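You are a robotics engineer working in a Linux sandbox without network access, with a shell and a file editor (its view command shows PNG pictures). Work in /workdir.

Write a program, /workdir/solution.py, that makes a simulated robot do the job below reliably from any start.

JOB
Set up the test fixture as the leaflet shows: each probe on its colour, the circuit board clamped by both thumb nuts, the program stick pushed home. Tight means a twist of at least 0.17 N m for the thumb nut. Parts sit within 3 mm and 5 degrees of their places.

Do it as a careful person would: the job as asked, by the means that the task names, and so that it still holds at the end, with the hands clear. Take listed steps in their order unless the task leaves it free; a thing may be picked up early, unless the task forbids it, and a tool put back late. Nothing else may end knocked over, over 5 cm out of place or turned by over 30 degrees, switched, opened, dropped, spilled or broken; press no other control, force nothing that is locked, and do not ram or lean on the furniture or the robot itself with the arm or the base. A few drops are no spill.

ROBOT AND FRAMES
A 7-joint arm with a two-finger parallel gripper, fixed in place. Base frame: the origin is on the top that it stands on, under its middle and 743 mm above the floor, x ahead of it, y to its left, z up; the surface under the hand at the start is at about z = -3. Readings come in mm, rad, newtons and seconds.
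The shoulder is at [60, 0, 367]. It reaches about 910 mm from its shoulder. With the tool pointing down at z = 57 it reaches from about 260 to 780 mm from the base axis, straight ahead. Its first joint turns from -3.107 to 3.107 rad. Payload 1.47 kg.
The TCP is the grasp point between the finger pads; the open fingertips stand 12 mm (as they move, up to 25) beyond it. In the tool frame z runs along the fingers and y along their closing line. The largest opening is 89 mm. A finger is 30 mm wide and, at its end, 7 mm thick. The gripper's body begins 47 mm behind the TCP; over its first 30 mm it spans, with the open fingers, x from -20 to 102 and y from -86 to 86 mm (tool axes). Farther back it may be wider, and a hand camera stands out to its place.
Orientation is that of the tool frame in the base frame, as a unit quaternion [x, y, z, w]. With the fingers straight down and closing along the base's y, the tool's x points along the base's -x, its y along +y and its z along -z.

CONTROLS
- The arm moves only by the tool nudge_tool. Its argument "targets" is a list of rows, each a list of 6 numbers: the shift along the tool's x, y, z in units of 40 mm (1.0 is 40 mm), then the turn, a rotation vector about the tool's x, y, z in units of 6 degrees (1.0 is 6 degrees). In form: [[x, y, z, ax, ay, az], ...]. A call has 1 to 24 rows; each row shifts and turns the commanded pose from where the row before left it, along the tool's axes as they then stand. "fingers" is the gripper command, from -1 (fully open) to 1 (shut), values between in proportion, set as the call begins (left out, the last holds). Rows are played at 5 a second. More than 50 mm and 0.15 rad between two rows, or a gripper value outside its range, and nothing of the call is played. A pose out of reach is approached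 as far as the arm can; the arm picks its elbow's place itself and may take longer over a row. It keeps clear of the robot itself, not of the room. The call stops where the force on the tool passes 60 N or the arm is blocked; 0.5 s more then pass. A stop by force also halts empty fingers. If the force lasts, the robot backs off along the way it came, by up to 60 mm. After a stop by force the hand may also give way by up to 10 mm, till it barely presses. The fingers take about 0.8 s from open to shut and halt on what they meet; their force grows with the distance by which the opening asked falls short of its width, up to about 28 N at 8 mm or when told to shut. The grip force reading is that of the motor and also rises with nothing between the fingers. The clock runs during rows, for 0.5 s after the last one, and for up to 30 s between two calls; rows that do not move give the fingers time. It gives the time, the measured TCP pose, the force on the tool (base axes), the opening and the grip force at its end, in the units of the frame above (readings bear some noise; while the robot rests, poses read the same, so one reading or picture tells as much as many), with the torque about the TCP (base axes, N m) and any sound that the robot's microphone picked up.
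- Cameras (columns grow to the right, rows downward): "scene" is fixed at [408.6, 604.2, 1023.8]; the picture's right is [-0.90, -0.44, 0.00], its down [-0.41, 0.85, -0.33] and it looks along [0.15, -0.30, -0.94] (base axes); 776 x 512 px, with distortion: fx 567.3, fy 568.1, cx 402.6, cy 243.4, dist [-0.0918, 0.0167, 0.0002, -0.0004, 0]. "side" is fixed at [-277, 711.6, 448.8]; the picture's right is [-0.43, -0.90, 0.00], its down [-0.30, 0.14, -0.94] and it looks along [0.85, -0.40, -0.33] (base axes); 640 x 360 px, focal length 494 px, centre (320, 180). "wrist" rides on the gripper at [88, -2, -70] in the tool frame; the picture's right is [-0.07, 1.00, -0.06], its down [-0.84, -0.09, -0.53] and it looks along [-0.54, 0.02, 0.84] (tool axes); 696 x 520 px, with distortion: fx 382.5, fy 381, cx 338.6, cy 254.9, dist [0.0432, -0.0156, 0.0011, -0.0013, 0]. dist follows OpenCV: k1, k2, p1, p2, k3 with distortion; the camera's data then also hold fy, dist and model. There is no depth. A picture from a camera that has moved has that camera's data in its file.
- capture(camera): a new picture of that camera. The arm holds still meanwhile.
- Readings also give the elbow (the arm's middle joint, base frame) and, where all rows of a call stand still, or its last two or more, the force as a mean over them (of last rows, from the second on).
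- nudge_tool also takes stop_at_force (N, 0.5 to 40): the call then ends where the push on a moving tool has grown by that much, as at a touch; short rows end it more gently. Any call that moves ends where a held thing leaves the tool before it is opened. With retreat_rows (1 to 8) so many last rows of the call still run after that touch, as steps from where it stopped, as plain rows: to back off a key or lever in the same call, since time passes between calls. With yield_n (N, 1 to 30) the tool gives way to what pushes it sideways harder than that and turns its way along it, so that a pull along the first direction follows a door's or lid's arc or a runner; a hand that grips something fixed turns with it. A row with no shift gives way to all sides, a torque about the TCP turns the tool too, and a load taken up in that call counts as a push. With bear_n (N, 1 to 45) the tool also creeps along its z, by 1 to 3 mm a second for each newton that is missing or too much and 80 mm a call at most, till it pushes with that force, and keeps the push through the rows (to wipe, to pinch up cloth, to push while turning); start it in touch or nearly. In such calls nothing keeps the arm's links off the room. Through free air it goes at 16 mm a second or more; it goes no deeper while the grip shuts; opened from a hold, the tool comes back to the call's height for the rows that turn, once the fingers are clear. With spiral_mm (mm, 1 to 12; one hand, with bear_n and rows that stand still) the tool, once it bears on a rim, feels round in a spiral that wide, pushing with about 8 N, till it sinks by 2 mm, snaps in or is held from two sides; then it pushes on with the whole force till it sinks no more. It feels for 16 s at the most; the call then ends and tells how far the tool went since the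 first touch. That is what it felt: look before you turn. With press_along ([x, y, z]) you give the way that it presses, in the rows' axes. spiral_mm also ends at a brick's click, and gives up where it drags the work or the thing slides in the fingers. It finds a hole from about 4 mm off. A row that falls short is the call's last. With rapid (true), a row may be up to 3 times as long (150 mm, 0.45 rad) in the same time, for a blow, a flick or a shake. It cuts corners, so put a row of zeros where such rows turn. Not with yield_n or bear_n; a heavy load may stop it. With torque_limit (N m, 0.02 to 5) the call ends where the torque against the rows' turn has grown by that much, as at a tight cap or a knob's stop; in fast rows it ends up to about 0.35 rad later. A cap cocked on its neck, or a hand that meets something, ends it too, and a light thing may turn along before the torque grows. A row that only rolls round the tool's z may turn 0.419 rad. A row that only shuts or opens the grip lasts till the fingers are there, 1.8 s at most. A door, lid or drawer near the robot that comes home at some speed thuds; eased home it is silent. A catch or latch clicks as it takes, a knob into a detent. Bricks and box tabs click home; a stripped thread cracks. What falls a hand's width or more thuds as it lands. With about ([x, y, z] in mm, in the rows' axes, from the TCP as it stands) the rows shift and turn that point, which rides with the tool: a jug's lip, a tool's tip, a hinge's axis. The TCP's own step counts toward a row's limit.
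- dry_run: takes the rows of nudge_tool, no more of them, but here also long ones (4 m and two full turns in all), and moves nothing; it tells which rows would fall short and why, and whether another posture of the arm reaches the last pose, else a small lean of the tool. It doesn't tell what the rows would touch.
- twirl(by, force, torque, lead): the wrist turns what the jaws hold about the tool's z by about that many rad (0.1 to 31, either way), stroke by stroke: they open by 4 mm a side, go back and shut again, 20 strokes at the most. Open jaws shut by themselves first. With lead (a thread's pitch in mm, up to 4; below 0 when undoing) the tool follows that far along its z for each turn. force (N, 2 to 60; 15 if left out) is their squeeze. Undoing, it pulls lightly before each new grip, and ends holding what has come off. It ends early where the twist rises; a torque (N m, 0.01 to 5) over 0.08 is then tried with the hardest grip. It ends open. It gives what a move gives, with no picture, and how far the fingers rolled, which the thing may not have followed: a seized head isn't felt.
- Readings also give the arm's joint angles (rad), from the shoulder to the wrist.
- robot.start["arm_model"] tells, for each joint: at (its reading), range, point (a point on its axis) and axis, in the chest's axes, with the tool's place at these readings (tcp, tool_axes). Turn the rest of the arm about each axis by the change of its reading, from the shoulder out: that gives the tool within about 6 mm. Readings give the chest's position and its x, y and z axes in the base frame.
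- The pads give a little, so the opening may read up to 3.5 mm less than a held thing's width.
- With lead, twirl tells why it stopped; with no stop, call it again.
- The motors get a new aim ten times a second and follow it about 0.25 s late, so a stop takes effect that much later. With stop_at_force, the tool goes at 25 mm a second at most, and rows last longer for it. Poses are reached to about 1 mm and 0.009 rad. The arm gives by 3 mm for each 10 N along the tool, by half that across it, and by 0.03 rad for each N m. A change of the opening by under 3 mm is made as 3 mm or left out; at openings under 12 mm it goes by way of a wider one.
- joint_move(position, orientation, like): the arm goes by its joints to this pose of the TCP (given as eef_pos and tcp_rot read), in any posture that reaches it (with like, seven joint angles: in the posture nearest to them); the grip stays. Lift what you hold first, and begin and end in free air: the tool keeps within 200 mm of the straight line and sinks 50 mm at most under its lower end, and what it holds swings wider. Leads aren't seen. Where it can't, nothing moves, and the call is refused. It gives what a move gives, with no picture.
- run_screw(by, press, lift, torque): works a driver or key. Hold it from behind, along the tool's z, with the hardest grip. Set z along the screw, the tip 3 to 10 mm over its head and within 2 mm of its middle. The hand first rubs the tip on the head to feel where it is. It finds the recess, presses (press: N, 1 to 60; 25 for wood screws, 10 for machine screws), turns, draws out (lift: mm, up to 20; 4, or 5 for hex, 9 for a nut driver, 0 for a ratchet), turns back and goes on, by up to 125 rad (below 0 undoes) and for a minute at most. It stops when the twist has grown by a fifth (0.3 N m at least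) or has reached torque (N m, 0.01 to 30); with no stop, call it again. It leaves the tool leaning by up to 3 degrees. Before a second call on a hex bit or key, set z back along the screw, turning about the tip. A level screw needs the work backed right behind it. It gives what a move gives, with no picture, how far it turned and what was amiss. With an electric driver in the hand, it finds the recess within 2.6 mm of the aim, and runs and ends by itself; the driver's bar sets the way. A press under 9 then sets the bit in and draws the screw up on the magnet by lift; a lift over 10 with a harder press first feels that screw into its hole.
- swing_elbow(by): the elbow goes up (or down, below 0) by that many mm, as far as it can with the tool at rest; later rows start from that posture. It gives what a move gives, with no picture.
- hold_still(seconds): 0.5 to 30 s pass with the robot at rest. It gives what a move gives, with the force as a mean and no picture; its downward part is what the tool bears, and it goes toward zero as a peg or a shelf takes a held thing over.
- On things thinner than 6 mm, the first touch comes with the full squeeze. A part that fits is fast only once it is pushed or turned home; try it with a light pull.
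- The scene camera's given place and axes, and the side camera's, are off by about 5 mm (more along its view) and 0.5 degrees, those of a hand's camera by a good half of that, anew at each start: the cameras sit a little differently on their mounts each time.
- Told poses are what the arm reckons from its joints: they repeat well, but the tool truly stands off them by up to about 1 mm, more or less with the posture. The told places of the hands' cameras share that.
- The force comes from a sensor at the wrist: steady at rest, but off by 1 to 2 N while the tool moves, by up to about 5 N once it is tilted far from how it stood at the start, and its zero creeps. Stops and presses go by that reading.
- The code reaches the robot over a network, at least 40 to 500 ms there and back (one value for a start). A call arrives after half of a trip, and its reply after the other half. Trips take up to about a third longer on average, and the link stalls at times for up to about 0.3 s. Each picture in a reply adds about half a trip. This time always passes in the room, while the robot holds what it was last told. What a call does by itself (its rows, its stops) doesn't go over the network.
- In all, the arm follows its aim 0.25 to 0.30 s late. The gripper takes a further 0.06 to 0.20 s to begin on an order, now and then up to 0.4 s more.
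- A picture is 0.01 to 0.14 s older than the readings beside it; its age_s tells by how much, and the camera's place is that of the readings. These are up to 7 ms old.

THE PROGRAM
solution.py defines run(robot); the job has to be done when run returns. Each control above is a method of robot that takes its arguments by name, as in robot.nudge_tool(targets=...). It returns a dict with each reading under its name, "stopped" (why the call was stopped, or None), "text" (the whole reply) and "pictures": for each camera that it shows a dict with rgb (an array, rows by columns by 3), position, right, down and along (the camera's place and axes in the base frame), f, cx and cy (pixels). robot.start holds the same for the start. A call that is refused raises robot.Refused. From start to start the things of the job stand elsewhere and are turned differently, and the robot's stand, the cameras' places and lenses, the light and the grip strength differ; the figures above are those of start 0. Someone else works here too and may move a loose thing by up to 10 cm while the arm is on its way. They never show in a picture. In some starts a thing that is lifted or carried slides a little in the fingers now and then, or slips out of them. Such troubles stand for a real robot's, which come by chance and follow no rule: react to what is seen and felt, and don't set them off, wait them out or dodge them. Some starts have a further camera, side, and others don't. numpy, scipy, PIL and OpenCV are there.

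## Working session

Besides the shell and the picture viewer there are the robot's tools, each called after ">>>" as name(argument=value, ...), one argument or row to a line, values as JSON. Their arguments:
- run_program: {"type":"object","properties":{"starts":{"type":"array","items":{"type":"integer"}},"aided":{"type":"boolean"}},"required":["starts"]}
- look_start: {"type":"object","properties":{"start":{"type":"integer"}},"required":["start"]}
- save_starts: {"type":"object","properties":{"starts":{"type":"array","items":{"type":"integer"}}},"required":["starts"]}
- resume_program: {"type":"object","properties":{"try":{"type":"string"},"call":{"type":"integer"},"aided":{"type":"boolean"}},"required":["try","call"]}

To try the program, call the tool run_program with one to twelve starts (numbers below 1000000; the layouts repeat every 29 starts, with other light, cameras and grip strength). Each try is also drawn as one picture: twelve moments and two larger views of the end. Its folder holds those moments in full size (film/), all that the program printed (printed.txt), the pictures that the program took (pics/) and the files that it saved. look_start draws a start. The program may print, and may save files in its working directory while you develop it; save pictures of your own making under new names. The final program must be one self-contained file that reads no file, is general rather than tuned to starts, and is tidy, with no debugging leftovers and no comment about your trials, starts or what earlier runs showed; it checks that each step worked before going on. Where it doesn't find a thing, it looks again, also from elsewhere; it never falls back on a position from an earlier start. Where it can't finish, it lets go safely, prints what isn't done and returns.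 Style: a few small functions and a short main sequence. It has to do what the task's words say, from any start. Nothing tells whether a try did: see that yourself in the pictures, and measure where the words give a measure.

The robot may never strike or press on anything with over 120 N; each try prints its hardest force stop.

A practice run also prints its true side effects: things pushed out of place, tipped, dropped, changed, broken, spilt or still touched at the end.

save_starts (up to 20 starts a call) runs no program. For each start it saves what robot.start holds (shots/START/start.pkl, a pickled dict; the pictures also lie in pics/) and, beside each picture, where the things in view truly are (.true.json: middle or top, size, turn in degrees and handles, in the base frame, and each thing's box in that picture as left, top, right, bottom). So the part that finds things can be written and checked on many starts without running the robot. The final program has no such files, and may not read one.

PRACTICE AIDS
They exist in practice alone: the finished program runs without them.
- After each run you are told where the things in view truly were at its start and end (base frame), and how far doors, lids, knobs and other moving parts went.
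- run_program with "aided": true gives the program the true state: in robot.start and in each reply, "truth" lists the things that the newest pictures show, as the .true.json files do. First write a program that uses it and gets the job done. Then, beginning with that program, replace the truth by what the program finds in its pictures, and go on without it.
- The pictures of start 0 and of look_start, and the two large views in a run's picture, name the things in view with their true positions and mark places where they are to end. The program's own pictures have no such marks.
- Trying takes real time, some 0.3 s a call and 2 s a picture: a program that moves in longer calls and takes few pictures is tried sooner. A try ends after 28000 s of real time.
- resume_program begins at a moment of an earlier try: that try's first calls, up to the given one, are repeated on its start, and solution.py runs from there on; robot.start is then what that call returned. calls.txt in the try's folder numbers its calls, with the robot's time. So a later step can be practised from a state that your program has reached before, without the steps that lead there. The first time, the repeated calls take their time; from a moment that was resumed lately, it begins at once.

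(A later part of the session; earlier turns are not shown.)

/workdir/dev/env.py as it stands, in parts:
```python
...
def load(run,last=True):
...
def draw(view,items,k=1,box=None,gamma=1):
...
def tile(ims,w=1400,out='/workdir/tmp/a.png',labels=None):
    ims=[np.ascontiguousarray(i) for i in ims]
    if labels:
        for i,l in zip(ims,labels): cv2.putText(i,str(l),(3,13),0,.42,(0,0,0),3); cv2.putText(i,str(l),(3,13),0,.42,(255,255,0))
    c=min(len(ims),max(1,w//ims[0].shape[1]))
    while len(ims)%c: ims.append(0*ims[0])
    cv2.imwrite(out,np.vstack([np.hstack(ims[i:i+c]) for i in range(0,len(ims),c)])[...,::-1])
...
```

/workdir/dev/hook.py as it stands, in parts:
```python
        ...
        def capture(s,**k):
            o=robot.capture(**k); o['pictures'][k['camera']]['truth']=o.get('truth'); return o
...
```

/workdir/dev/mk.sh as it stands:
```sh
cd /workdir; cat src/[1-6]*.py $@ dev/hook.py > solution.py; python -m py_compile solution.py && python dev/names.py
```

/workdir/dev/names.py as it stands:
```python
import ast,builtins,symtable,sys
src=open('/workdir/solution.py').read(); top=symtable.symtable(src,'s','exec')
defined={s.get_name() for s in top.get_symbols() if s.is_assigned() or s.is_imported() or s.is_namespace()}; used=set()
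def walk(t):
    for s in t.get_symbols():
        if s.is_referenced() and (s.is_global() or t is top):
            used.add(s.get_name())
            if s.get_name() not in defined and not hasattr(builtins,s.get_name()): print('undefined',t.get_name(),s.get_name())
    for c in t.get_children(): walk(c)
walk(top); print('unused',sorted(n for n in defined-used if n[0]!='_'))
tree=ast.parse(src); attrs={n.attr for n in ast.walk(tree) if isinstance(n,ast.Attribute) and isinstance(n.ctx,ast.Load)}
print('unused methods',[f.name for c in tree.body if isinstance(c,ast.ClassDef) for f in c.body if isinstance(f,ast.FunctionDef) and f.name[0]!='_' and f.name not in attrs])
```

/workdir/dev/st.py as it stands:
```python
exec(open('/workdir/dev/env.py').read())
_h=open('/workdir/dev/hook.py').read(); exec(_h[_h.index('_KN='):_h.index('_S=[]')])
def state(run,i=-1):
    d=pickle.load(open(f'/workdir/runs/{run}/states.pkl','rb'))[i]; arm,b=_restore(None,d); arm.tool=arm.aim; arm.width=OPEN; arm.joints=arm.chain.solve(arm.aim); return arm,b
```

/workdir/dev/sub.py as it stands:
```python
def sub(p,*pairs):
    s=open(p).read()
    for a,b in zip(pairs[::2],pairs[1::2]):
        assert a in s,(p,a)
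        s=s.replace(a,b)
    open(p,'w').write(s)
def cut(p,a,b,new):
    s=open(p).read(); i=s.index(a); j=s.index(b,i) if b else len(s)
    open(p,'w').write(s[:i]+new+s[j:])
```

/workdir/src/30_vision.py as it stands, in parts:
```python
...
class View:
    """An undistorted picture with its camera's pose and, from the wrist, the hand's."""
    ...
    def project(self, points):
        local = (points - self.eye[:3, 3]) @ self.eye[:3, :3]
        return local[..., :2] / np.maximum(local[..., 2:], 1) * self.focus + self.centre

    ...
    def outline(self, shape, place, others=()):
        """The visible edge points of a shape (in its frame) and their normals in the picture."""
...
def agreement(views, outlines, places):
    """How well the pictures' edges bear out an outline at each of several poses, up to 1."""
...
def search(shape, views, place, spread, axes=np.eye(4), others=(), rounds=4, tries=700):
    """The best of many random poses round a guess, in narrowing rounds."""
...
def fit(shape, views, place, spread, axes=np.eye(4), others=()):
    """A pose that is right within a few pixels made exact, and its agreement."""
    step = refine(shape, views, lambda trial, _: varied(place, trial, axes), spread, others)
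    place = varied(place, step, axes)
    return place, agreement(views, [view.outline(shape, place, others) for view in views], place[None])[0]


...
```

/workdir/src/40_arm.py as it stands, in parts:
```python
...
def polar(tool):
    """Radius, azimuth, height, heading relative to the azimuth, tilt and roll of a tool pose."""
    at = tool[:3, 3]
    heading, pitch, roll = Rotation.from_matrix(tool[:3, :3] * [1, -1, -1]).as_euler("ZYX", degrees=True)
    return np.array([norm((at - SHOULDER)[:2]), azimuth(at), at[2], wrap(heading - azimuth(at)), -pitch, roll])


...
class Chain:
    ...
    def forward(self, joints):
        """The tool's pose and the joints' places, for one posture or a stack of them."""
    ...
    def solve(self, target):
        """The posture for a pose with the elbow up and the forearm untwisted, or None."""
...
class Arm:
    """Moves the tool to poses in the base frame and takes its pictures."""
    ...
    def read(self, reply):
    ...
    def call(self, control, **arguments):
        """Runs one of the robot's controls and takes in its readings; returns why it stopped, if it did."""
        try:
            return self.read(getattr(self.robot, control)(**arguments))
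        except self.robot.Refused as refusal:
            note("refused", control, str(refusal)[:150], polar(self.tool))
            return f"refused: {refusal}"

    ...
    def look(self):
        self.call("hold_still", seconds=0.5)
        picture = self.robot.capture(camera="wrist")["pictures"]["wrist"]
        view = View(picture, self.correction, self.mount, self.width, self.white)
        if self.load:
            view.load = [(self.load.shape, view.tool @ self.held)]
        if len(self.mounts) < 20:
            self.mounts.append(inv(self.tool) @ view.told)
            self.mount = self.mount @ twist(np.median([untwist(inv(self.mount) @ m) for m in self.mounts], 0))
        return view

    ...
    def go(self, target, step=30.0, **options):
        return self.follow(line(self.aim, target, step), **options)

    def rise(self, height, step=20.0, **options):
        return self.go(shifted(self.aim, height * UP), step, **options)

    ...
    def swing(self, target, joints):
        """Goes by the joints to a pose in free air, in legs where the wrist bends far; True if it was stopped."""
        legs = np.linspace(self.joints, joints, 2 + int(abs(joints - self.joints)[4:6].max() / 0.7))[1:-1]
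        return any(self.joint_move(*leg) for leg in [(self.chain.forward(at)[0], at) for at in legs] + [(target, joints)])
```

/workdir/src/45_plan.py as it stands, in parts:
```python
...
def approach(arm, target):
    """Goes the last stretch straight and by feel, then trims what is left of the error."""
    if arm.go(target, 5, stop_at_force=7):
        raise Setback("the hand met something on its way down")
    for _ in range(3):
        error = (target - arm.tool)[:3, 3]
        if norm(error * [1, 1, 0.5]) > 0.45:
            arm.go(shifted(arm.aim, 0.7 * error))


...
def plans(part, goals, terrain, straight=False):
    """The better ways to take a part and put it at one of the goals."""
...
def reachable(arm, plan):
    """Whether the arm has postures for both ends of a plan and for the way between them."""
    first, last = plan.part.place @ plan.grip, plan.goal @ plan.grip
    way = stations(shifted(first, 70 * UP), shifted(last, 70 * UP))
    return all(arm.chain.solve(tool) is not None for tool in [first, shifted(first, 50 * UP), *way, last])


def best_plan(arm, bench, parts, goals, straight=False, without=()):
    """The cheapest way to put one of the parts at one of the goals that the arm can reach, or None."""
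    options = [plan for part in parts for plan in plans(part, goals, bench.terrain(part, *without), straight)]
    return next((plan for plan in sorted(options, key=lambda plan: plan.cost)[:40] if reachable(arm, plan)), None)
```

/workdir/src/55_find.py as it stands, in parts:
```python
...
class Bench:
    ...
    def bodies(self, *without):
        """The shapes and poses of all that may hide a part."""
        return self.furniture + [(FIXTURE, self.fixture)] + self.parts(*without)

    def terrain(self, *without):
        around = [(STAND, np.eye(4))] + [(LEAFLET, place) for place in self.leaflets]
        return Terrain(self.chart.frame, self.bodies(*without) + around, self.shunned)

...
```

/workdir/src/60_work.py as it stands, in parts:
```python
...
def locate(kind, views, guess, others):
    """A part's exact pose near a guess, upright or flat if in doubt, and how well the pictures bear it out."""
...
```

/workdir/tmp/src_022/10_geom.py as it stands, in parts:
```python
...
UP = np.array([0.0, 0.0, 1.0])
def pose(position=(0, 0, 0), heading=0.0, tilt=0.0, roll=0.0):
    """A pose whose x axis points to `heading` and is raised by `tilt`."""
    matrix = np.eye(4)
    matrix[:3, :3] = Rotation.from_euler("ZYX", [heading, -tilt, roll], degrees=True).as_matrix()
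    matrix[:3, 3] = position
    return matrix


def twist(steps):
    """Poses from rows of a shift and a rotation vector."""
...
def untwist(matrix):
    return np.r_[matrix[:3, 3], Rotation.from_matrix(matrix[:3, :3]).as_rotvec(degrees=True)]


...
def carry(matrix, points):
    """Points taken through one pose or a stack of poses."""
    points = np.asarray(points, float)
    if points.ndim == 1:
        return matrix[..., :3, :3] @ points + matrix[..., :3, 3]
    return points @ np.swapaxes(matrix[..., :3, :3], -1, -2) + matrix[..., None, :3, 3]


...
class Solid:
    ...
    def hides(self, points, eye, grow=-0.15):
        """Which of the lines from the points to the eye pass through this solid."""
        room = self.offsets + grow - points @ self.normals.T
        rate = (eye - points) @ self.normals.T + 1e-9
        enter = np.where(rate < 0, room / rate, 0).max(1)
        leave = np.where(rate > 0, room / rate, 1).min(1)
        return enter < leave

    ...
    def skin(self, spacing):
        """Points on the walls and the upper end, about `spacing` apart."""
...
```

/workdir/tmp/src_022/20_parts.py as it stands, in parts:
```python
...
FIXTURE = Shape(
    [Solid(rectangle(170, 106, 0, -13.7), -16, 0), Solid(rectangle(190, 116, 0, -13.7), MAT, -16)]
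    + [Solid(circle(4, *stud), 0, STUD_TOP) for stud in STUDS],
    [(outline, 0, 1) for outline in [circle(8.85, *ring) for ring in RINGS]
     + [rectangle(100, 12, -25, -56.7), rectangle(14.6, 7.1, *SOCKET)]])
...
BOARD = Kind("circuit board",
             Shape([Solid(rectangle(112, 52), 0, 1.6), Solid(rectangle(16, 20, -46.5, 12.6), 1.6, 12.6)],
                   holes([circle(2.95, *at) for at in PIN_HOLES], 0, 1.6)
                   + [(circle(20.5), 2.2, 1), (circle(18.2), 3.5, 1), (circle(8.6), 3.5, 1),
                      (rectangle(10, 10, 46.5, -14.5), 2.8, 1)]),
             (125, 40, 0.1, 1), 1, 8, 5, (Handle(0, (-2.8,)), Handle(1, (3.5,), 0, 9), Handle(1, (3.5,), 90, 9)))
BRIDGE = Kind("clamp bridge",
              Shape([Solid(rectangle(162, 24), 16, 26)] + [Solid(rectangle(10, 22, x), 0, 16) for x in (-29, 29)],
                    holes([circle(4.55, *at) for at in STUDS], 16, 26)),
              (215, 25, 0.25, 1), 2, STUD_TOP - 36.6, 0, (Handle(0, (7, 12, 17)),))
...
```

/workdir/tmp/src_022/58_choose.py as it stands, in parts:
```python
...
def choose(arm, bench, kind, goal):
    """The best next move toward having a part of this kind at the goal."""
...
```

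View /workdir/tmp/a.png

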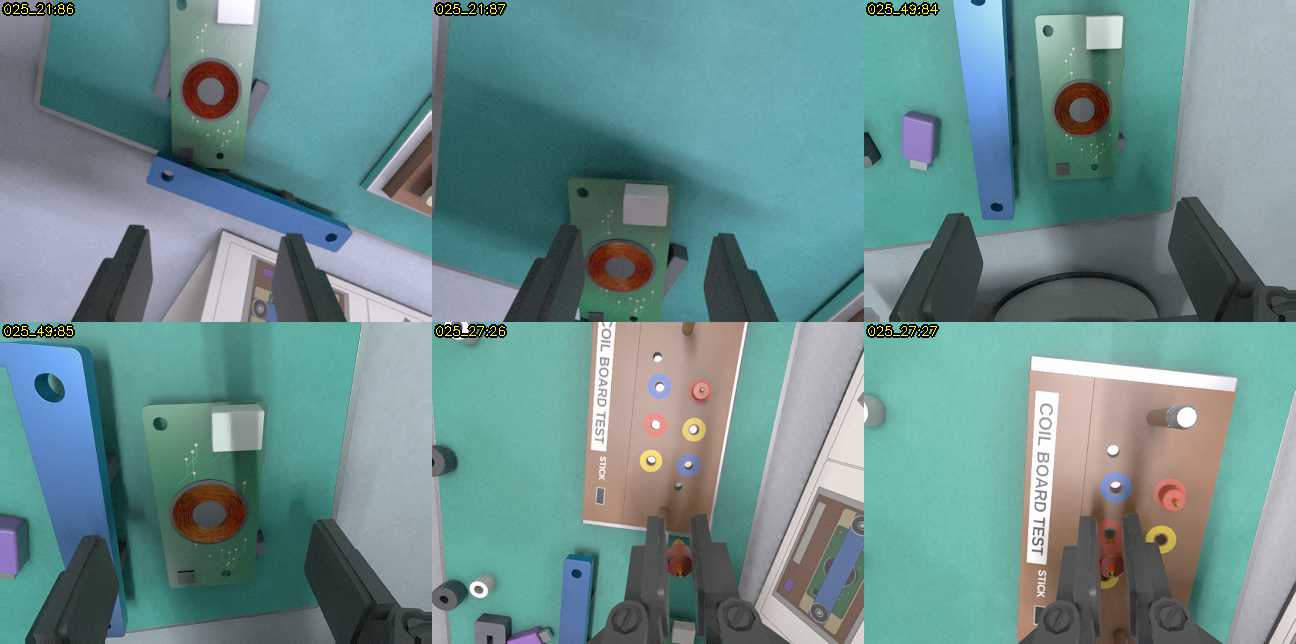

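```bash
cd /workdir && cat > tmp/t6.py <<'E'
exec(open('/workdir/dev/st.py').read())
def note(*a): print(*a)
arm,b=state('025_start27',2); V=load('025_start27'); vs=V[26:28]
print(len(b.mounted))
others=[(k.shape,b.fixture@s) for k,s in b.mounted]
for v in vs:
    print(v.log['pic'].get('age_s'), agreement([v],[v.outline(FIXTURE,b.fixture,others)],b.fixture[None]), len(v.outline(FIXTURE,b.fixture,others)[0]))
    p,s=search(FIXTURE,[v],b.fixture,[2,2,2,0,0,.5],others=others,rounds=6); p,s=fit(FIXTURE,[v],p,[2,2,2,.5,.5,1],others=others); print(untwist(inv(b.fixture)@p),s)
tile([draw(v,[(FIXTURE,b.fixture)]) for v in vs])
arm,b=state('025_start49',12); V=load('025_start49'); vs=V[84:86]
for p in b.loose:
    if p.kind in (BRIDGE,BOARD):
        q,s=locate(p.kind,vs,p.place,b.bodies(p)); print(p.kind.name,untwist(inv(p.place)@q),s, carry(q,[0,0,13]))
for i in (84,86,88,90): print([(t['name'],t['centre'],t.get('turn'),t['size']) for t in V.L[i]['pic']['truth'] if 'bridge' in t['name']])
E
python tmp/t6.py; grep -n "" runs/025_start49/calls.txt | awk -F'[ :]+' '{print}' | sed -n 1,3p
```

```text
1
0.128 [-0.04] 445
[-1.26 -3.66 -2.43  0.05 -0.47  0.65] 0.11019969191347691
0.106 [0.64] 325
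[-0.02  0.04  0.18 -0.05 -0.11  0.11] 0.6498040295960851
circuit board [-0.    0.28 -0.27  0.    0.   -0.27] 0.5929269993217249 [317.38 -12.87  33.03]
clamp bridge [-0.19 -0.12 -0.45  0.    0.   -0.14] 0.6333344076665043 [315.76  46.47  20.85]
[('clamp bridge', [316.0, 46.0, 21.0], None, [162.0, 24.0, 26.0])]
[('clamp bridge', [316.0, 46.0, 21.0], None, [162.0, 24.0, 26.0])]
[('clamp bridge', [316.0, 47.0, 21.0], None, [162.0, 24.0, 26.0])]
[('clamp bridge', [316.0, 47.0, 21.0], None, [162.0, 24.0, 26.0])]
1:1 1.5 s nudge_tool
2:2 1.6 s capture
3:3 5.4 s joint_move
```

View /workdir/tmp/a.png

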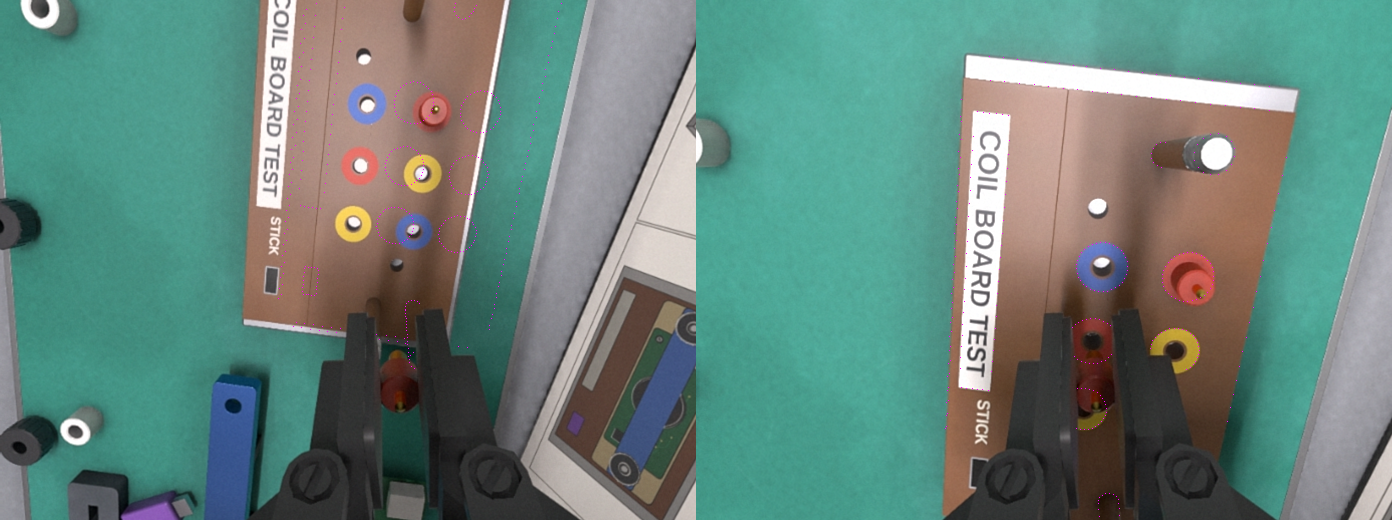

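```bash
cd /workdir && cat dev/callno.py; awk '/capture/{n++} n>=23 && n<=27' runs/025_start27/calls.txt | tr '\n' ';'; cat > tmp/t6.py <<'E'
exec(open('/workdir/dev/st.py').read())
arm,b=state('025_start27',2); V=load('025_start27')
for i in range(18,30):
    v=V[i]; print(i,v.tag,polar(v.tool),arm.chain.solve(v.tool),[t['centre'] for t in v.log['pic']['truth'] if 'fixture base' in t['name']])
print({k:x for k,x in V.L[26]['pic'].items() if k not in('rgb','truth')})
for t in V.L[26]['pic']['truth']: print(t['name'],t.get('box'),V[26].project(np.array(t['centre'])))
E
python tmp/t6.py
```

```text
import pickle,sys
r=sys.argv[1]; S=pickle.load(open(f'/workdir/runs/{r}/states.pkl','rb')); C=[l.split() for l in open(f'/workdir/runs/{r}/calls.txt') if l[0].isdigit()]
print([(i,len(s['mounted']),next((c[0] for c in C if abs(float(c[1])-s['clock'])<.06),None)) for i,s in enumerate(S)])
103 148.3 s capture;104 150.2 s nudge_tool;105 151.4 s joint_move;106 153.4 s joint_move;107 154.7 s joint_move;108 156.4 s joint_move;109 157.5 s hold_still;110 157.6 s capture;111 159.1 s joint_move;112 160.2 s hold_still;113 160.3 s capture;114 161.6 s nudge_tool;115 163.2 s nudge_tool;116 164.0 s nudge_tool;117 164.8 s nudge_tool;118 165.7 s nudge_tool;119 167.3 s nudge_tool;120 169.0 s nudge_tool;121 169.8 s nudge_tool;122 171.8 s joint_move;123 173.2 s joint_move;124 174.6 s joint_move;125 175.7 s hold_still;126 175.7 s capture;127 177.2 s joint_move;128 178.2 s hold_still;129 178.3 s capture;130 182.4 s nudge_tool;131 183.2 s nudge_tool;132 184.1 s nudge_tool;133 184.9 s nudge_tool;134 185.7 s nudge_tool;135 186.6 s nudge_tool;136 187.4 s nudge_tool;137 188.2 s nudge_tool;138 205.4 s nudge_tool;139 206.3 s nudge_tool;140 207.1 s nudge_tool;141 207.9 s nudge_tool;142 208.8 s nudge_tool;143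 209.6 s nudge_tool;144 210.4 s nudge_tool;145 211.3 s nudge_tool;146 228.5 s nudge_tool;147 229.3 s nudge_tool;148 230.2 s nudge_tool;149 231.0 s nudge_tool;150 231.8 s nudge_tool;151 232.7 s nudge_tool;152 249.7 s nudge_tool;153 250.7 s nudge_tool;154 251.6 s nudge_tool;155 252.4 s nudge_tool;156 253.2 s nudge_tool;157 270.1 s nudge_tool;158 270.9 s nudge_tool;159 271.9 s nudge_tool;160 272.9 s joint_move;161 274.2 s joint_move;162 275.7 s joint_move;163 276.6 s joint_move;164 277.6 s hold_still;18 look_from<sights<look_closer [627.42  24.97  95.42   1.05   0.05  -0.02] [ 0.44  0.83 -0.    1.51 -0.    0.8  -0.02] []
19 sights<look_closer<take [674.4   25.5   73.49   0.52   0.06  -0.03] [ 0.45  1.05 -0.    1.18 -0.    0.91 -0.01] []
20 look_from<sights<bring [405.1   15.11 140.15  -0.74  -0.09   0.05] [0.26 0.15 0.   2.49 0.   0.51 0.01] []
21 sights<bring<fetch [447.49  11.74  82.92   2.63  -0.08   0.04] [ 0.2   0.41  0.    2.32  0.    0.41 -0.05] []
22 look_from<sights<inspect [399.64  10.61  99.18   3.59   0.32   0.01] [ 0.18  0.26  0.    2.51  0.    0.37 -0.06] []
23 sights<inspect<fetch [445.79  11.78  82.41   2.42   0.3    0.02] [ 0.21  0.41  0.    2.34  0.    0.39 -0.04] []
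24 look_from<sights<look_closer [692.76  22.58  76.7    0.3   20.01  -0.12] [ 0.39  0.92 -0.    1.56 -0.    0.32 -0.  ] []
25 sights<look_closer<take [763.81  23.03  78.    -0.13  20.    -0.11] [ 0.4   1.17 -0.    1.06 -0.    0.56  0.01] []
26 look_from<sights<bring [369.12  17.29 147.83  -2.01  19.34   0.79] [ 0.33 -0.03 -0.01  2.88  0.06 -0.05 -0.02] []
27 sights<bring<fetch [428.17  16.18  87.37  -2.02  19.95  -0.07] [ 0.33  0.36 -0.03  2.65  0.06 -0.22  0.  ] []
28 put_aside<free_hand<persist [678.12  25.54  76.85  -1.6   19.97  -0.01] [ 0.45  0.87 -0.01  1.64 -0.02  0.28  0.05] []
29 look_from<sights<look_closer [626.32  25.16  95.46  -1.07  -0.04   0.1 ] [0.44 0.83 0.   1.52 0.   0.8  0.02] []
{'position': array([477.4, 122.6, 240.9]), 'right': array([ 0.2 , -0.98, -0.05]), 'down': array([-0.95, -0.21,  0.24]), 'along': array([-0.25,  0.  , -0.97]), 'f': 435.5, 'cx': 366.9, 'cy': 261.0, 'fy': 435.5, 'dist': array([-0.02,  0.02, -0.  , -0.  ,  0.  ]), 'model': 'radial', 'age_s': 0.128}
red probe None [397.37 380.55]
yellow probe None [  54.35 -673.07]
blue probe None [  67.35 -319.22]
blue probe None [ 194.87 -471.02]
red probe None [479.82 112.72]
yellow probe None [ 199.65 -656.91]
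locating pin None [ 187.11 -319.84]
locating pin None [ 198.59 -917.87]
spacer sleeve None [90.53  5.84]
spacer sleeve None [114.   420.72]
carrier plate None [ 568.66 -507.26]
circuit board None [404.74 563.35]
clamp bridge None [262.75 491.39]
thumb nut None [ 43.36 219.84]
thumb nut None [ 59.53 435.23]
program stick None [189.02 509.59]
```

```bash
cd /workdir && cp -r src tmp/src_025 && cat > solution.py <<'E'
def run(robot):
    r=robot.start
    print(r['text'][:900])
    for i in range(5):
        r=robot.hold_still(seconds=0.5); print(r['clock'],r['eef_pos'],r['joint angles'])
        r=robot.capture(camera='wrist'); print([k for k in r],r['pictures']['wrist']['position'])
    raise SystemExit
E
```

```text
(no output)
```

>>> resume_program(
  try="025_start27",
  call=124,
)

```text
start 27: the program ran to its end; ended at 181 s after 10 calls; force stops 0; side effects: probe is still touched; picture: runs/026_start27/film.png
truly, at the start (base frame, mm): red probe middle [760.0, 298.0, 25.0], turned -100.0 degrees; yellow probe middle [714.0, 295.0, 25.0], turned -85.0 degrees; blue probe middle [622.0, 288.0, 25.0], turned -44.0 degrees; blue probe middle [672.0, 242.0, 25.0], turned -176.0 degrees; red probe middle [668.0, 291.0, 25.0], turned 99.0 degrees; yellow probe middle [717.0, 245.0, 25.0], turned 39.0 degrees; locating pin middle [626.0, 238.0, 30.0], turned 87.0 degrees; locating pin middle [763.0, 248.0, 30.0], turned 30.0 degrees; spacer sleeve middle [510.0, 281.0, 15.0], turned -100.0 degrees; spacer sleeve middle [283.0, 257.0, 15.0], turned 177.0 degrees; carrier plate middle [702.0, 113.0, 23.0], turned -164.0 degrees; circuit board middle [236.0, 65.0, 26.0], turned -176.0 degrees; clamp bridge middle [261.0, 159.0,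 21.0], turned 3.0 degrees; thumb nut middle [400.0, 302.0, 16.0], turned -149.0 degrees; thumb nut middle [265.0, 290.0, 16.0], turned 29.0 degrees; program stick middle [228.0, 205.0, 14.0], turned -148.0 degrees
truly, at the end (base frame, mm): red probe middle [412.0, 104.0, 122.0], turned -109.0 degrees; yellow probe middle [714.0, 295.0, 25.0], turned -85.0 degrees; blue probe middle [622.0, 288.0, 25.0], turned -44.0 degrees; blue probe middle [672.0, 242.0, 25.0], turned -176.0 degrees; red probe middle [497.0, 91.0, 35.0], turned 88.0 degrees; yellow probe middle [717.0, 245.0, 25.0], turned 39.0 degrees; locating pin middle [626.0, 238.0, 30.0], turned 87.0 degrees; locating pin middle [763.0, 248.0, 30.0], turned 30.0 degrees; spacer sleeve middle [510.0, 281.0, 15.0], turned -100.0 degrees; spacer sleeve middle [283.0, 257.0, 15.0], turned 177.0 degrees; carrier plate middle [702.0, 113.0, 23.0], turned -164.0 degrees; circuit board middle [236.0, 65.0, 26.0], turned -176.0 degrees; clamp bridge middle [261.0, 159.0, 21.0], turned 3.0 degrees; thumb nut middle [400.0, 302.0, 16.0], turned -149.0 degrees; thumb nut middle [265.0, 290.0, 16.0], turned 29.0 degrees; program stick middle [228.0, 205.0, 14.0], turned -148.0 degrees
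clock: 174.6
eef_pos: [415.6, 97.7, 151.2]
tcp_rot: [0.977, 0.125, 0.171, -0.023]
wrist_force: [-1.0, 3.9, -0.9]
moment: [-0.32, -0.06, -0.12]
width: 12.0
grasp_force: 27.7
joint angles: [0.241, -0.045, 0.016, 2.89, -0.045, -0.051, 0.049]
elbow: [98.0, 10.0, 662.0]
chest position: [-0.1, -0.0, 366.9]
chest axes: [[1.0, 0.0, 0.0], [0.0, 1.0, -0.0001], [0.0, 0.0001, 1.0]]
175.7 [423.3, 79.0, 156.3] [0.154, -0.058, 0.037, 2.89, -0.108, -0.056, 0.087]
['stopped', 'text', 'taken', 'pictures'] [477.4 122.6 241. ]
176.9 [423.0, 89.1, 154.6] [0.298, -0.045, -0.052, 2.883, 0.026, -0.059, 0.009]
['stopped', 'text', 'taken', 'pictures'] [474.  125.3 239.8]
178.1 [417.1, 102.7, 150.5] [0.365, -0.035, -0.068, 2.882, 0.075, -0.054, -0.024]
['stopped', 'text', 'taken', 'pictures'] [477.2 110.9 244. ]
179.3 [414.1, 107.5, 148.5] [0.367, -0.033, -0.058, 2.882, 0.07, -0.049, -0.019]
['stopped', 'text', 'taken', 'pictures'] [479.2 104.7 245.9]
180.5 [412.3, 109.9, 147.7] [0.358, -0.031, -0.044, 2.883, 0.056, -0.047, -0.012]
['stopped', 'text', 'taken', 'pictures'] [484.6  91.1 250.3]
```

```bash
cd /workdir && cat > dev/osc.py <<'E'
def run(robot):
    arm=Arm(robot)
    arm.rise(100)
    for j4 in (2.88,2.4):
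      print('j4',j4)
      for j2 in (0.3,0.15,0.08,0.03,-0.01,-0.045,-0.08,-0.15,-0.3):
        row=[]
        for j6 in (0.5,0.25,0.12,0.05,0,-0.05,-0.12,-0.25,-0.5):
            q=np.array([0.27,j2,0,j4,0,j6,0.0]); T=arm.chain.forward(q)[0]
            if T[2,3]<125: row.append('   -  '); continue
            s=arm.swing(T,q); P=[arm.tool[:3,3]]; d=abs(arm.joints-q).max()
            for k in range(3):
                arm.call('hold_still',seconds=0.5+.1*k); P.append(arm.tool[:3,3])
            a=norm(np.ptp(P,axis=0)); P=[arm.tool[:3,3]]
            for k in range(2):
                arm.call('nudge_tool',targets=[[0.]*6]*2); P.append(arm.tool[:3,3])
            row.append('%2.0f/%2.0f%s'%(a,norm(np.ptp(P,axis=0)),'!' if s else '*' if d>.2 else ' '))
        print('%6.2f'%j2,*row)
    raise SystemExit
E
sh dev/mk.sh dev/osc.py
```

```text
unused []
unused methods []
```

>>> run_program(
  starts=[27],
  aided=true,
)

```text
start 27: the program ran to its end; ended at 862 s after 769 calls; force stops 7, the hardest at 107 N; side effects: none; picture: runs/027_start27/film.png
truly, at the start (base frame, mm): red probe middle [760.0, 298.0, 25.0], turned -100.0 degrees; yellow probe middle [714.0, 295.0, 25.0], turned -85.0 degrees; blue probe middle [622.0, 288.0, 25.0], turned -44.0 degrees; blue probe middle [672.0, 242.0, 25.0], turned -176.0 degrees; red probe middle [668.0, 291.0, 25.0], turned 99.0 degrees; yellow probe middle [717.0, 245.0, 25.0], turned 39.0 degrees; locating pin middle [626.0, 238.0, 30.0], turned 87.0 degrees; locating pin middle [763.0, 248.0, 30.0], turned 30.0 degrees; spacer sleeve middle [510.0, 281.0, 15.0], turned -100.0 degrees; spacer sleeve middle [283.0, 257.0, 15.0], turned 177.0 degrees; carrier plate middle [702.0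, 113.0, 23.0], turned -164.0 degrees; circuit board middle [236.0, 65.0, 26.0], turned -176.0 degrees; clamp bridge middle [261.0, 159.0, 21.0], turned 3.0 degrees; thumb nut middle [400.0, 302.0, 16.0], turned -149.0 degrees; thumb nut middle [265.0, 290.0, 16.0], turned 29.0 degrees; program stick middle [228.0, 205.0, 14.0], turned -148.0 degrees
truly, at the end (base frame, mm): red probe middle [719.0, 385.0, 25.0], turned -91.0 degrees; yellow probe middle [673.0, 376.0, 25.0], turned -81.0 degrees; blue probe middle [583.0, 357.0, 25.0], turned -36.0 degrees; blue probe middle [639.0, 318.0, 25.0], turned -168.0 degrees; red probe middle [629.0, 367.0, 25.0], turned 106.0 degrees; yellow probe middle [684.0, 327.0, 25.0], turned 46.0 degrees; locating pin middle [593.0, 308.0, 30.0], turned 96.0 degrees; locating pin middle [729.0, 336.0, 30.0], turned 39.0 degrees; spacer sleeve middle [472.0, 336.0, 15.0], turned -92.0 degrees; spacer sleeve middle [251.0, 281.0, 15.0], turned -175.0 degrees; carrier plate middle [686.0, 197.0, 23.0], turned -155.0 degrees; circuit board middle [230.0, 85.0, 26.0], turned -168.0 degrees; clamp bridge middle [243.0, 181.0, 21.0], turned 11.0 degrees; thumb nut middle [362.0, 342.0, 16.0], turned -141.0 degrees; thumb nut middle [229.0, 311.0, 16.0], turned 37.0 degrees; program stick middle [204.0, 222.0, 14.0], turned -141.0 degrees
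j4 2.88
  0.30    -      -      -      -      -      -      -      -      -  
  0.15    -      -      -      -      -      -      -      -    2/ 0!
  0.08    -      -      -      -      -      -      -    4/ 0!  1/ 0!
  0.03    -      -      -      -      -    3/ 2!  2/ 1!  1/ 0! 35/ 0!
 -0.01    -      -      -    2/ 0*  0/ 0*  0/ 0*  0/ 0*  0/ 0*  0/ 0*
 -0.04    -      -    0/ 0   0/ 0*  0/ 0*  0/ 0   0/ 0   0/ 0   0/ 0 
 -0.08    -    1/ 0   0/ 0   1/ 0   0/ 0   0/ 0   0/ 0   1/ 0   0/ 0 
 -0.15  0/ 0   0/ 0   1/ 0   0/ 0   0/ 0   0/ 0   0/ 0   1/ 0   1/ 0 
 -0.30  1/ 0   0/ 0   0/ 0   0/ 0   0/ 0   0/ 0   0/ 0   0/ 0   0/ 0 
j4 2.4
  0.30    -    1/ 0   0/ 0   0/ 0   0/ 0   0/ 0   1/ 0   1/ 0   0/ 0 
  0.15  0/ 0   1/ 0   0/ 0   0/ 0   0/ 0   0/ 0   0/ 0   0/ 0   0/ 0 
  0.08  0/ 0   0/ 0   0/ 0   0/ 0   0/ 0   0/ 0   0/ 0   0/ 0   1/ 0 
  0.03  1/ 0   0/ 0   0/ 0   0/ 0   0/ 0   1/ 0   0/ 0   0/ 0   0/ 0 
 -0.01  0/ 0   0/ 0   0/ 0   0/ 0   0/ 0   0/ 0   0/ 0   1/ 0   0/ 0 
 -0.04  0/ 0   0/ 0   0/ 0   0/ 0   0/ 0   0/ 0   1/ 0   1/ 0   1/ 0 
 -0.08  0/ 0   1/ 0   0/ 0   0/ 0   0/ 0   1/ 0   1/ 0   1/ 0   0/ 0 
 -0.15  0/ 0   0/ 0   0/ 0   0/ 0   0/ 0   0/ 0   0/ 0   1/ 0   0/ 0 
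 -0.30  1/ 0   0/ 0   0/ 0   0/ 0   2/ 0   0/ 0   0/ 0   1/ 0   1/ 0 
real 659 cpu 2 MB 107
```

```bash
cd /workdir && cat > tmp/t7.py <<'E'
exec(open('/workdir/dev/st.py').read())
import os
def sv(ch,q):
    T=ch.forward(q)[0]; E=inv(T)@ch.forward(q+1e-5*np.eye(7))[0]
    J=np.c_[E[:,:3,3],300*Rotation.from_matrix(E[:,:3,:3]).as_rotvec()]/1e-5
    return np.linalg.svd(J)[1][-1]
A=[]
for r in sorted(glob.glob('/workdir/runs/019_*')+glob.glob('/workdir/runs/02[125]_*')):
    if not os.path.exists(r+'/shots.pkl'): continue
    r=r.split('/')[-1]; V=load(r); arm,b=state(r,3); arm2,b2=state(r,-1)
    for i in range(2,len(V)):
        d=V.L[i]
        if d['mount'] is None: continue
        p=d['pic']; told=twist(np.r_[p['position'],Rotation.from_matrix(np.c_[p['right'],p['down'],p['along']]).as_rotvec(degrees=True)]); T=told@inv(arm.mount)
        q=arm.chain.solve(T)
        if q is None: continue
        s=sv(arm.chain,q); A.append(s)
        if s<14:
            v=V[i]; o=v.outline(FIXTURE,b.fixture)
            e=None
            if len(o[0])>60:
                pl,sc=search(FIXTURE,[v],b.fixture,[4,4,0,0,0,.5],rounds=6,tries=1500); e=(untwist(inv(b.fixture)@pl)[:2].round(1),round(sc,2))
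            print(r,i,v.tag[-22:],round(s,1),polar(T)[[0,2,3,4,5]].round(1),q[[1,3,5]],e,flush=True)
print(len(A),np.percentile(A,[1,2,5,10,25,50]))
E
timeout 570 python tmp/t7.py | cut -c1-170
```

```text
019_start1 52 rlook<survey<look_anew 9.9 [414.8 182.3   1.6  25.2   0.1] [-0.04  2.79 -0.05] (array([-0.1, -0.5]), np.float64(0.68))
019_start1 77 ights<look_closer<take 10.8 [ 740.3  143.5 -145.    -5.    -0.3] [1.31 0.51 1.26] None
019_start10 10 verlook<survey<explore 13.5 [445.5 181.2  -1.9  25.    0.1] [ 0.05  2.69 -0.03] (array([-0.3, -0.3]), np.float64(0.69))
019_start10 44 rlook<survey<look_anew 10.6 [408.8 181.8  -2.1  25.   -0.1] [-0.05  2.8  -0.05] (array([-0. , -0.1]), np.float64(0.66))
019_start10 106 ights<look_closer<take 9.8 [196.8  63.5  -8.9   0.1   0. ] [ 0.1   3.04 -0.01] None
019_start10 154 rlook<survey<look_anew 10.5 [408.6 182.3  -2.3  25.2  -0.1] [-0.05  2.8  -0.05] (array([0.3, 0.8]), np.float64(0.31))
019_start10 172 rlook<survey<look_anew 13.9 [445.9 182.1  -2.1  25.1  -0. ] [ 0.05  2.68 -0.03] (array([1.2, 1.3]), np.float64(0.27))
019_start6 26 sights<bring<fetch 8.2 [375.7 134.8  -2.   20.1   0. ] [ 0.05  2.86 -0.12] (array([-0., -0.]), np.float64(0.73))
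019_start6 38 rlook<survey<look_anew 12.4 [412.2 194.2   0.9  30.1  -0.2] [-0.08  2.86 -0.16] (array([ 0.3, -0.1]), np.float64(0.72))
019_start6 46 rlook<survey<look_anew 10.9 [471.4 195.1   0.8  30.    0.1] [ 0.08  2.65 -0.12] (array([ 0.7, -0.7]), np.float64(0.7))
019_start6 68 sights<bring<fetch 8.3 [375.6 135.1  -2.   20.2   0.1] [ 0.05  2.86 -0.12] (array([-0.2, -0.2]), np.float64(0.72))
019_start6 103 ights<look_closer<take 9.0 [198.1  64.8 -25.1   0.   -0. ] [ 0.08  3.07 -0.01] None
021_start13 10 verlook<survey<explore 9.1 [452.8 188.8   1.4  30.1   0.1] [ 0.06  2.71 -0.16] (array([0. , 0.1]), np.float64(0.74))
021_start13 26 sights<bring<fetch 12.0 [373.7 130.6  -1.7  20.   -0. ] [ 0.07  2.87 -0.14] (array([-0.1, -0. ]), np.float64(0.68))
021_start14 53 sights<bring<fetch 5.3 [372.  145.1   1.4  20.    0.1] [ 0.    2.85 -0.07] (array([-0.3,  0.4]), np.float64(0.64))
021_start14 88 ights<look_closer<take 12.2 [198.2  58.2  -8.8   0.   -0.1] [ 0.16  2.98 -0.01] None
021_start14 120 rlook<survey<look_anew 10.7 [428.5 184.2   1.   25.1  -0. ] [-0.01  2.75 -0.03] (array([0.2, 0.7]), np.float64(0.31))
021_start15 26 sights<bring<fetch 10.3 [372.  130.4  -4.5  20.    0. ] [ 0.08  2.85 -0.14] (array([0.2, 0.1]), np.float64(0.65))
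021_start16 29 sights<bring<fetch 8.4 [355.2 147.2   5.3  20.   -0.1] [-0.04  2.87 -0.05] (array([-0.1,  0.1]), np.float64(0.7))
021_start16 88 ights<look_closer<take 10.3 [201.1  61.8  -1.5   0.1   0. ] [ 0.12  3.02 -0.02] None
022_start17 10 verlook<survey<explore 13.6 [467.6 186.5   2.7  29.9  -0. ] [ 0.11  2.66 -0.15] (array([ 0. , -0.1]), np.float64(0.74))
022_start17 85 ights<look_closer<take 12.8 [205.3  64.   -8.   -0.    0.1] [ 0.06  3.13 -0.05] None
022_start18 85 ights<look_closer<take 13.8 [216.6  64.8  -2.9   0.2  -0.2] [ 0.07  3.1  -0.03] None
022_start23 88 ights<look_closer<take 10.0 [213.4  66.6 -36.    0.   -0. ] [ 0.05  3.11 -0.02] None
022_start27 26 sights<bring<fetch 5.7 [376.5 150.5  -2.   20.3   0.7] [-0.02  2.87 -0.06] (array([4.7, 1.4]), np.float64(0.25))
022_start27 106 ights<look_closer<take 9.3 [196.7  63.9 -15.2  -0.2  -0. ] [ 0.09  3.06 -0.01] None
022_start28 91 ights<look_closer<take 8.7 [213.2  67.2 -17.7   0.   -0. ] [ 0.04  3.12 -0.02] None
025_start19 85 ights<look_closer<take 7.5 [208.9  67.1 -11.5  -0.2  -0.1] [ 0.03  3.12 -0.01] None
025_start22 10 k_from<overlook<survey 11.8 [469.5 192.1  -2.8  30.1   0. ] [ 0.1   2.65 -0.13] (array([-0. , -0.2]), np.float64(0.71))
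025_start22 14 k_from<overlook<survey 7.2 [410.6 191.7  -3.3  30.1   0.1] [-0.05  2.82 -0.18] (array([ 0.3, -0.1]), np.float64(0.69))
025_start22 53 look_from<sights<bring 7.3 [394.9 153.7  -3.1  24.7   0.1] [ 0.11  2.61 -0.11] (array([ 0.1, -0. ]), np.float64(0.68))
025_start22 91 ights<look_closer<take 8.2 [217.1  68.4 -44.7   0.   -0. ] [ 0.04  3.1  -0.  ] None
025_start26 14 k_from<overlook<survey 12.6 [403.7 189.5  -2.4  30.    0.1] [-0.07  2.87 -0.19] (array([-0.1, -0.1]), np.float64(0.67))
025_start26 57 k_from<overlook<survey 9.9 [462.3 191.   -1.8  30.   -0. ] [ 0.08  2.68 -0.14] (array([-0.2, -0.2]), np.float64(0.66))
025_start26 61 k_from<overlook<survey 13.0 [403.6 190.5  -2.4  29.8   0.2] [-0.08  2.88 -0.18] (array([0.3, 0.2]), np.float64(0.62))
025_start26 69 k_from<overlook<survey 7.8 [418.  190.3  -1.9  30.   -0.1] [-0.03  2.82 -0.18] (array([0. , 0.1]), np.float64(0.56))
025_start26 132 k_from<overlook<survey 13.3 [403.8 190.9  -2.3  30.    0.2] [-0.08  2.88 -0.18] (array([0.2, 0.4]), np.float64(0.36))
025_start26 136 k_from<overlook<survey 9.7 [462.3 191.   -1.7  29.9  -0.2] [ 0.08  2.67 -0.14] (array([0.5, 0.5]), np.float64(0.34))
025_start26 140 k_from<overlook<survey 13.2 [403.1 190.9  -2.3  29.9   0.1] [-0.08  2.88 -0.18] (array([0.8, 0.8]), np.float64(0.55))
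025_start27 26 look_from<sights<bring 8.1 [369.1 147.8  -2.   19.3   0.8] [-0.03  2.88 -0.05] (array([2.3, 9.5]), np.float64(0.23))
025_start6 26 look_from<sights<bring 8.0 [375.6 135.2  -1.8  20.1   0.1] [ 0.05  2.86 -0.12] (array([ 0. , -0.1]), np.float64(0.73))
025_start6 50 look_from<sights<bring 8.1 [376.2 135.   -1.8  19.9   0.1] [ 0.05  2.86 -0.12] (array([-0.1, -0.1]), np.float64(0.72))
025_start6 85 ights<look_closer<take 9.3 [198.6  64.5 -25.3   0.1   0. ] [ 0.09  3.06 -0.01] None
025_start8 50 look_from<sights<bring 10.6 [355.4 149.8   2.3  20.    0.1] [-0.08  2.93 -0.06] (array([-0.1, -0. ]), np.float64(0.69))
025_start8 60 rom<sights<look_closer 8.0 [740.8 125.9 138.8  -5.   -0.2] [1.35 0.48 1.24] None
3430 [12.24 18.6  32.1  48.79 70.04 93.45]
```

```bash
cd /workdir && python - <<'E'
exec(open('dev/sub.py').read())
sub('src/40_arm.py','''        self.call("hold_still", seconds=0.5)
        picture = self.robot.capture(camera="wrist")["pictures"]["wrist"]
        view = View(picture, self.correction, self.mount, self.width, self.white)
''','''        """A picture at rest, from higher up if the arm sways here, as it may near a singular posture."""
        for _ in range(3):
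            self.call("hold_still", seconds=0.5)
            picture = self.robot.capture(camera="wrist")["pictures"]["wrist"]
            view = View(picture, self.correction, self.mount, self.width, self.white)
            if norm((view.tool - self.tool)[:3, 3]) < 1.2:
                break
            note("SWAY", (view.tool - self.tool)[:3, 3], self.joints)
            self.rise(40)
''')
sub('src/45_plan.py','''    if arm.go(target, 5, stop_at_force=7):
''','''    if arm.go(target, 5, stop_at_force=7):
        note("met", (arm.tool - target)[:3, 3], arm.force, np.array(arm.reply["moment"]) * 100, str(arm.reply["stopped"])[:40], arm.joints)
''')
E
python dev/callno.py 025_start49; python dev/callno.py 025_start27 | cut -c1-100;  python dev/callno.py 025_start21; cat dev/only.py; ls dev; cat dev/drop.py
```

```text
[(0, 0, '56'), (1, 0, '56'), (2, 1, '95'), (3, 2, '145'), (4, 3, '184'), (5, 4, '225'), (6, 5, '265'), (7, 6, '305'), (8, 7, '350'), (9, 8, '386'), (10, 9, '426'), (11, 10, '467'), (12, 11, '511'), (13, 12, '566'), (14, 13, '604'), (15, 14, '673'), (16, 15, '738'), (17, 15, '767')]
[(0, 0, '60'), (1, 0, '60'), (2, 1, '102'), (3, 2, '210'), (4, 3, '251'), (5, 4, '288'), (6, 5, '325
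[(0, 0, '56'), (1, 0, '56'), (2, 1, '96'), (3, 2, '142'), (4, 3, '188'), (5, 4, '244'), (6, 5, '285'), (7, 6, '325'), (8, 7, '361'), (9, 8, '409'), (10, 9, '449'), (11, 10, '512'), (12, 11, '563'), (13, 12, '606')]


def _terrain(self,*without):
    around = [(STAND, np.eye(4))] + [(LEAFLET, place) for place in self.leaflets]
    fake=[(s.kind.shape,self.fixture@s.seat) for _,_,s in leaflet_order([RED,YELLOW,BLUE]*2)[:-2]]
    return Terrain(self.chart.frame, self.bodies(*without) + around+fake, self.shunned)
def run(robot):
    arm=Arm(robot); bench,rk=explore(arm)
    try:
        plan=choose(arm,bench,BOARD,bench.fixture@pose(19*UP)); note("==","board",plan.cost,plan.final)
        take(arm,bench,plan); travel(arm,bench.terrain(),shifted(plan.goal@plan.grip,60*UP)); free_hand(arm,bench)
    except Setback as e: note("!!",e); print(e); free_hand(arm,bench)
    Bench.terrain=_terrain
    print(persist(arm,bench,*leaflet_order(rk)[-1][1:]))
    set_jaws(arm, bench.terrain()); arm.rise(100)
base0.py
callno.py
det.py
drop.py
end.py
env.py
exp3.py
exp4.py
exp5.py
exp6.py
exp7.py
exp8.py
hook.py
lay.py
lg.py
ln.py
m2.py
m3.py
m4.py
meas.py
mk.sh
mont.py
names.py
old.py
only.py
osc.py
pdet.sh
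pics.py
pl.py
resume.py
resurvey.py
sh.py
st.py
stats.py
sub.py
sv.py
trk.py

# ---- deliberate drops
_RNG=np.random.default_rng(_SEED)
_sw=Arm.swing; _cnt={}
def _drop(arm):
    note("!!","DROP",arm.load.name,arm.tool[:3,3]); _DROPS[arm.load.name]-=1; _cnt.clear()
    arm.open_to(arm.grip+5); arm.robot.hold_still(seconds=1); arm.open_to(0)
def _swing(arm,target,joints):
    if arm.load and _DROPS.get(arm.load.name,0)>0:
        left=_cnt.setdefault('left',_RNG.uniform(*_SPAN)); d=norm((target-arm.tool)[:3,3])
        if d>left:
            mid=arm.tool@twist(untwist(inv(arm.tool)@target)*left/d); q=arm.chain.solve(mid)
            if q is not None: _sw(arm,mid,q)
            _drop(arm)
        _cnt['left']=left-d
    return _sw(arm,target,joints)
Arm.swing=_swing
_lower=lower
def lower(arm,*a):
    if _DROPS.get(arm.load.name,0)>0: _drop(arm)
    return _lower(arm,*a)
_la=look_anew; _n=[0]
def look_anew(arm,bench,step):
    _S.append(_state(arm,bench)); _n[0]+=1
    if _n[0]>_LOOKS: raise SystemExit
    note("anew",len(_S)-1); _la(arm,bench,step)
    note("found",*[untwist(inv(bench.fixture)@p.place) for p in bench.loose if step and p.kind is step.kind])
```

```bash
cd /workdir && cat dev/resume.py; grep -n "SWAY\|\"met\"" src/*.py | cut -c1-120; ls tmp/*.py
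```

```text
def run(robot):
    arm,bench=_restore(robot,_pk.load(open(f'/workdir/runs/{_FROM}/states.pkl','rb'))[_STATE])
    todo=leaflet_order([RED,YELLOW,BLUE]*2)[_FIRST:_LAST]
    try:
        while todo and persist(arm,bench,*todo[0][1:]): todo.pop(0)
    except SystemExit: pass
    print([t[0] for t in todo])
src/40_arm.py:168:            note("SWAY", (view.tool - self.tool)[:3, 3], self.joints)
src/45_plan.py:111:        note("met", (arm.tool - target)[:3, 3], arm.force, np.array(arm.reply["moment"]) * 100, str(a
tmp/mem.py
tmp/t.py
tmp/t1.py
tmp/t2.py
tmp/t3.py
tmp/t4.py
tmp/t5.py
tmp/t6.py
tmp/t7.py
tmp/tab.py
tmp/tab2.py
```

```bash
cd /workdir && python - <<'E'
exec(open('dev/sub.py').read())
cut('src/45_plan.py','def best_plan(',None,'''def overhung(part, others):
    """Whether one of the other parts reaches over a part, so that lifting it would upset that one."""
    points = carry(part.place, np.vstack([solid.skin(3) for solid in part.kind.shape.solids])) + 2.5 * UP
    return any(solid.hides(carry(inv(other.place), points), carry(inv(other.place), 1e6 * UP), 1).any()
               for other in others if other is not part for solid in other.kind.shape.solids)


def best_plan(arm, bench, parts, goals, straight=False, without=()):
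    """The cheapest way to put one of the parts at one of the goals that the arm can reach, or None."""
    options = []
    for part in parts:
        risk = 20 * overhung(part, set(bench.loose) - set(without))
        options += [replace(plan, cost=plan.cost + risk)
                    for plan in plans(part, goals, bench.terrain(part, *without), straight)]
    return next((plan for plan in sorted(options, key=lambda plan: plan.cost)[:40] if reachable(arm, plan)), None)


''')
E
cat > tmp/t8.py <<'E'
exec(open('/workdir/dev/st.py').read())
import os
for r in sorted(glob.glob('/workdir/runs/01[5-9]_*')+glob.glob('/workdir/runs/02[125]_*')):
    if not os.path.exists(r+'/states.pkl'): continue
    r=r.split('/')[-1]
    try: arm,b=state(r,0)
    except Exception: continue
    o=[p.kind.name for p in b.loose if overhung(p,b.loose)]
    if o: print(r,o)
arm,b=state('025_start21',12)
p=choose(arm,b,BOARD,b.fixture@pose(19*UP)); print(p.part.kind.name,p.cost,p.final,untwist(inv(b.fixture)@p.goal))
E
python tmp/t8.py; echo "_FROM,_STATE,_FIRST,_LAST='025_start49',12,11,12" > tmp/cfg.py; sh dev/mk.sh tmp/cfg.py dev/resume.py
```

```text
025_start21 ['circuit board']
clamp bridge 17.371733741644256 False [ 130.18 -107.8   -24.11    0.      0.     13.67]
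unused []
unused methods []
```

>>> resume_program(
  try="025_start49",
  call=511,
  aided=true,
)

```text
start 49: the program ran to its end; ended at 734 s after 61 calls; force stops 0; side effects: none; picture: runs/028_start49/film.png
truly, at the start (base frame, mm): red probe middle [838.0, 212.0, 26.0], turned 3.0 degrees; yellow probe middle [747.0, 204.0, 26.0], turned 56.0 degrees; blue probe middle [793.0, 208.0, 26.0], turned 49.0 degrees; blue probe middle [751.0, 155.0, 26.0], turned 66.0 degrees; red probe middle [842.0, 162.0, 26.0], turned 52.0 degrees; yellow probe middle [796.0, 158.0, 26.0], turned -157.0 degrees; locating pin middle [701.0, 201.0, 30.0], turned -29.0 degrees; locating pin middle [705.0, 151.0, 30.0], turned 14.0 degrees; spacer sleeve middle [533.0, -54.0, 15.0], turned -162.0 degrees; spacer sleeve middle [554.0, 215.0, 15.0], turned -89.0 degrees; carrier plate middle [783.0, 23.0, 23.0], turned 36.0 degrees; circuit board middle [317.0, -13.0, 27.0], turned 180.0 degrees; clamp bridge middle [316.0, 46.0, 21.0], turned -6.0 degrees; thumb nut middle [509.0, 218.0, 16.0], turned 73.0 degrees; thumb nut middle [342.0, 207.0, 16.0], turned 12.0 degrees; program stick middle [295.0, 103.0, 14.0], turned 70.0 degrees
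truly, at the end (base frame, mm): red probe middle [548.0, 30.0, 36.0], turned 4.0 degrees; yellow probe middle [550.0, 1.0, 36.0], turned -94.0 degrees; blue probe middle [576.0, 33.0, 36.0], turned 41.0 degrees; blue probe middle [522.0, -1.0, 36.0], turned 56.0 degrees; red probe middle [578.0, 3.0, 36.0], turned 43.0 degrees; yellow probe middle [520.0, 29.0, 36.0], turned 54.0 degrees; locating pin middle [504.0, 3.0, 40.0], turned -58.0 degrees; locating pin middle [595.0, 39.0, 40.0], turned 73.0 degrees; spacer sleeve middle [481.0, 11.0, 39.0], turned -81.0 degrees; spacer sleeve middle [617.0, 21.0, 39.0], turned -130.0 degrees; carrier plate middle [549.0, 16.0, 49.0], turned -176.0 degrees; circuit board middle [549.0, 16.0, 58.0], turned -175.0 degrees; clamp bridge middle [316.0, 46.0, 21.0], turned -6.0 degrees; thumb nut middle [509.0, 218.0, 16.0], turned 73.0 degrees; thumb nut middle [342.0, 207.0, 16.0], turned 12.0 degrees; program stick middle [295.0, 103.0, 14.0], turned 70.0 degrees
Setback: the hand met something on its way down
Setback: the hand met something on its way down
[]
real 90 cpu 5 MB 194
```

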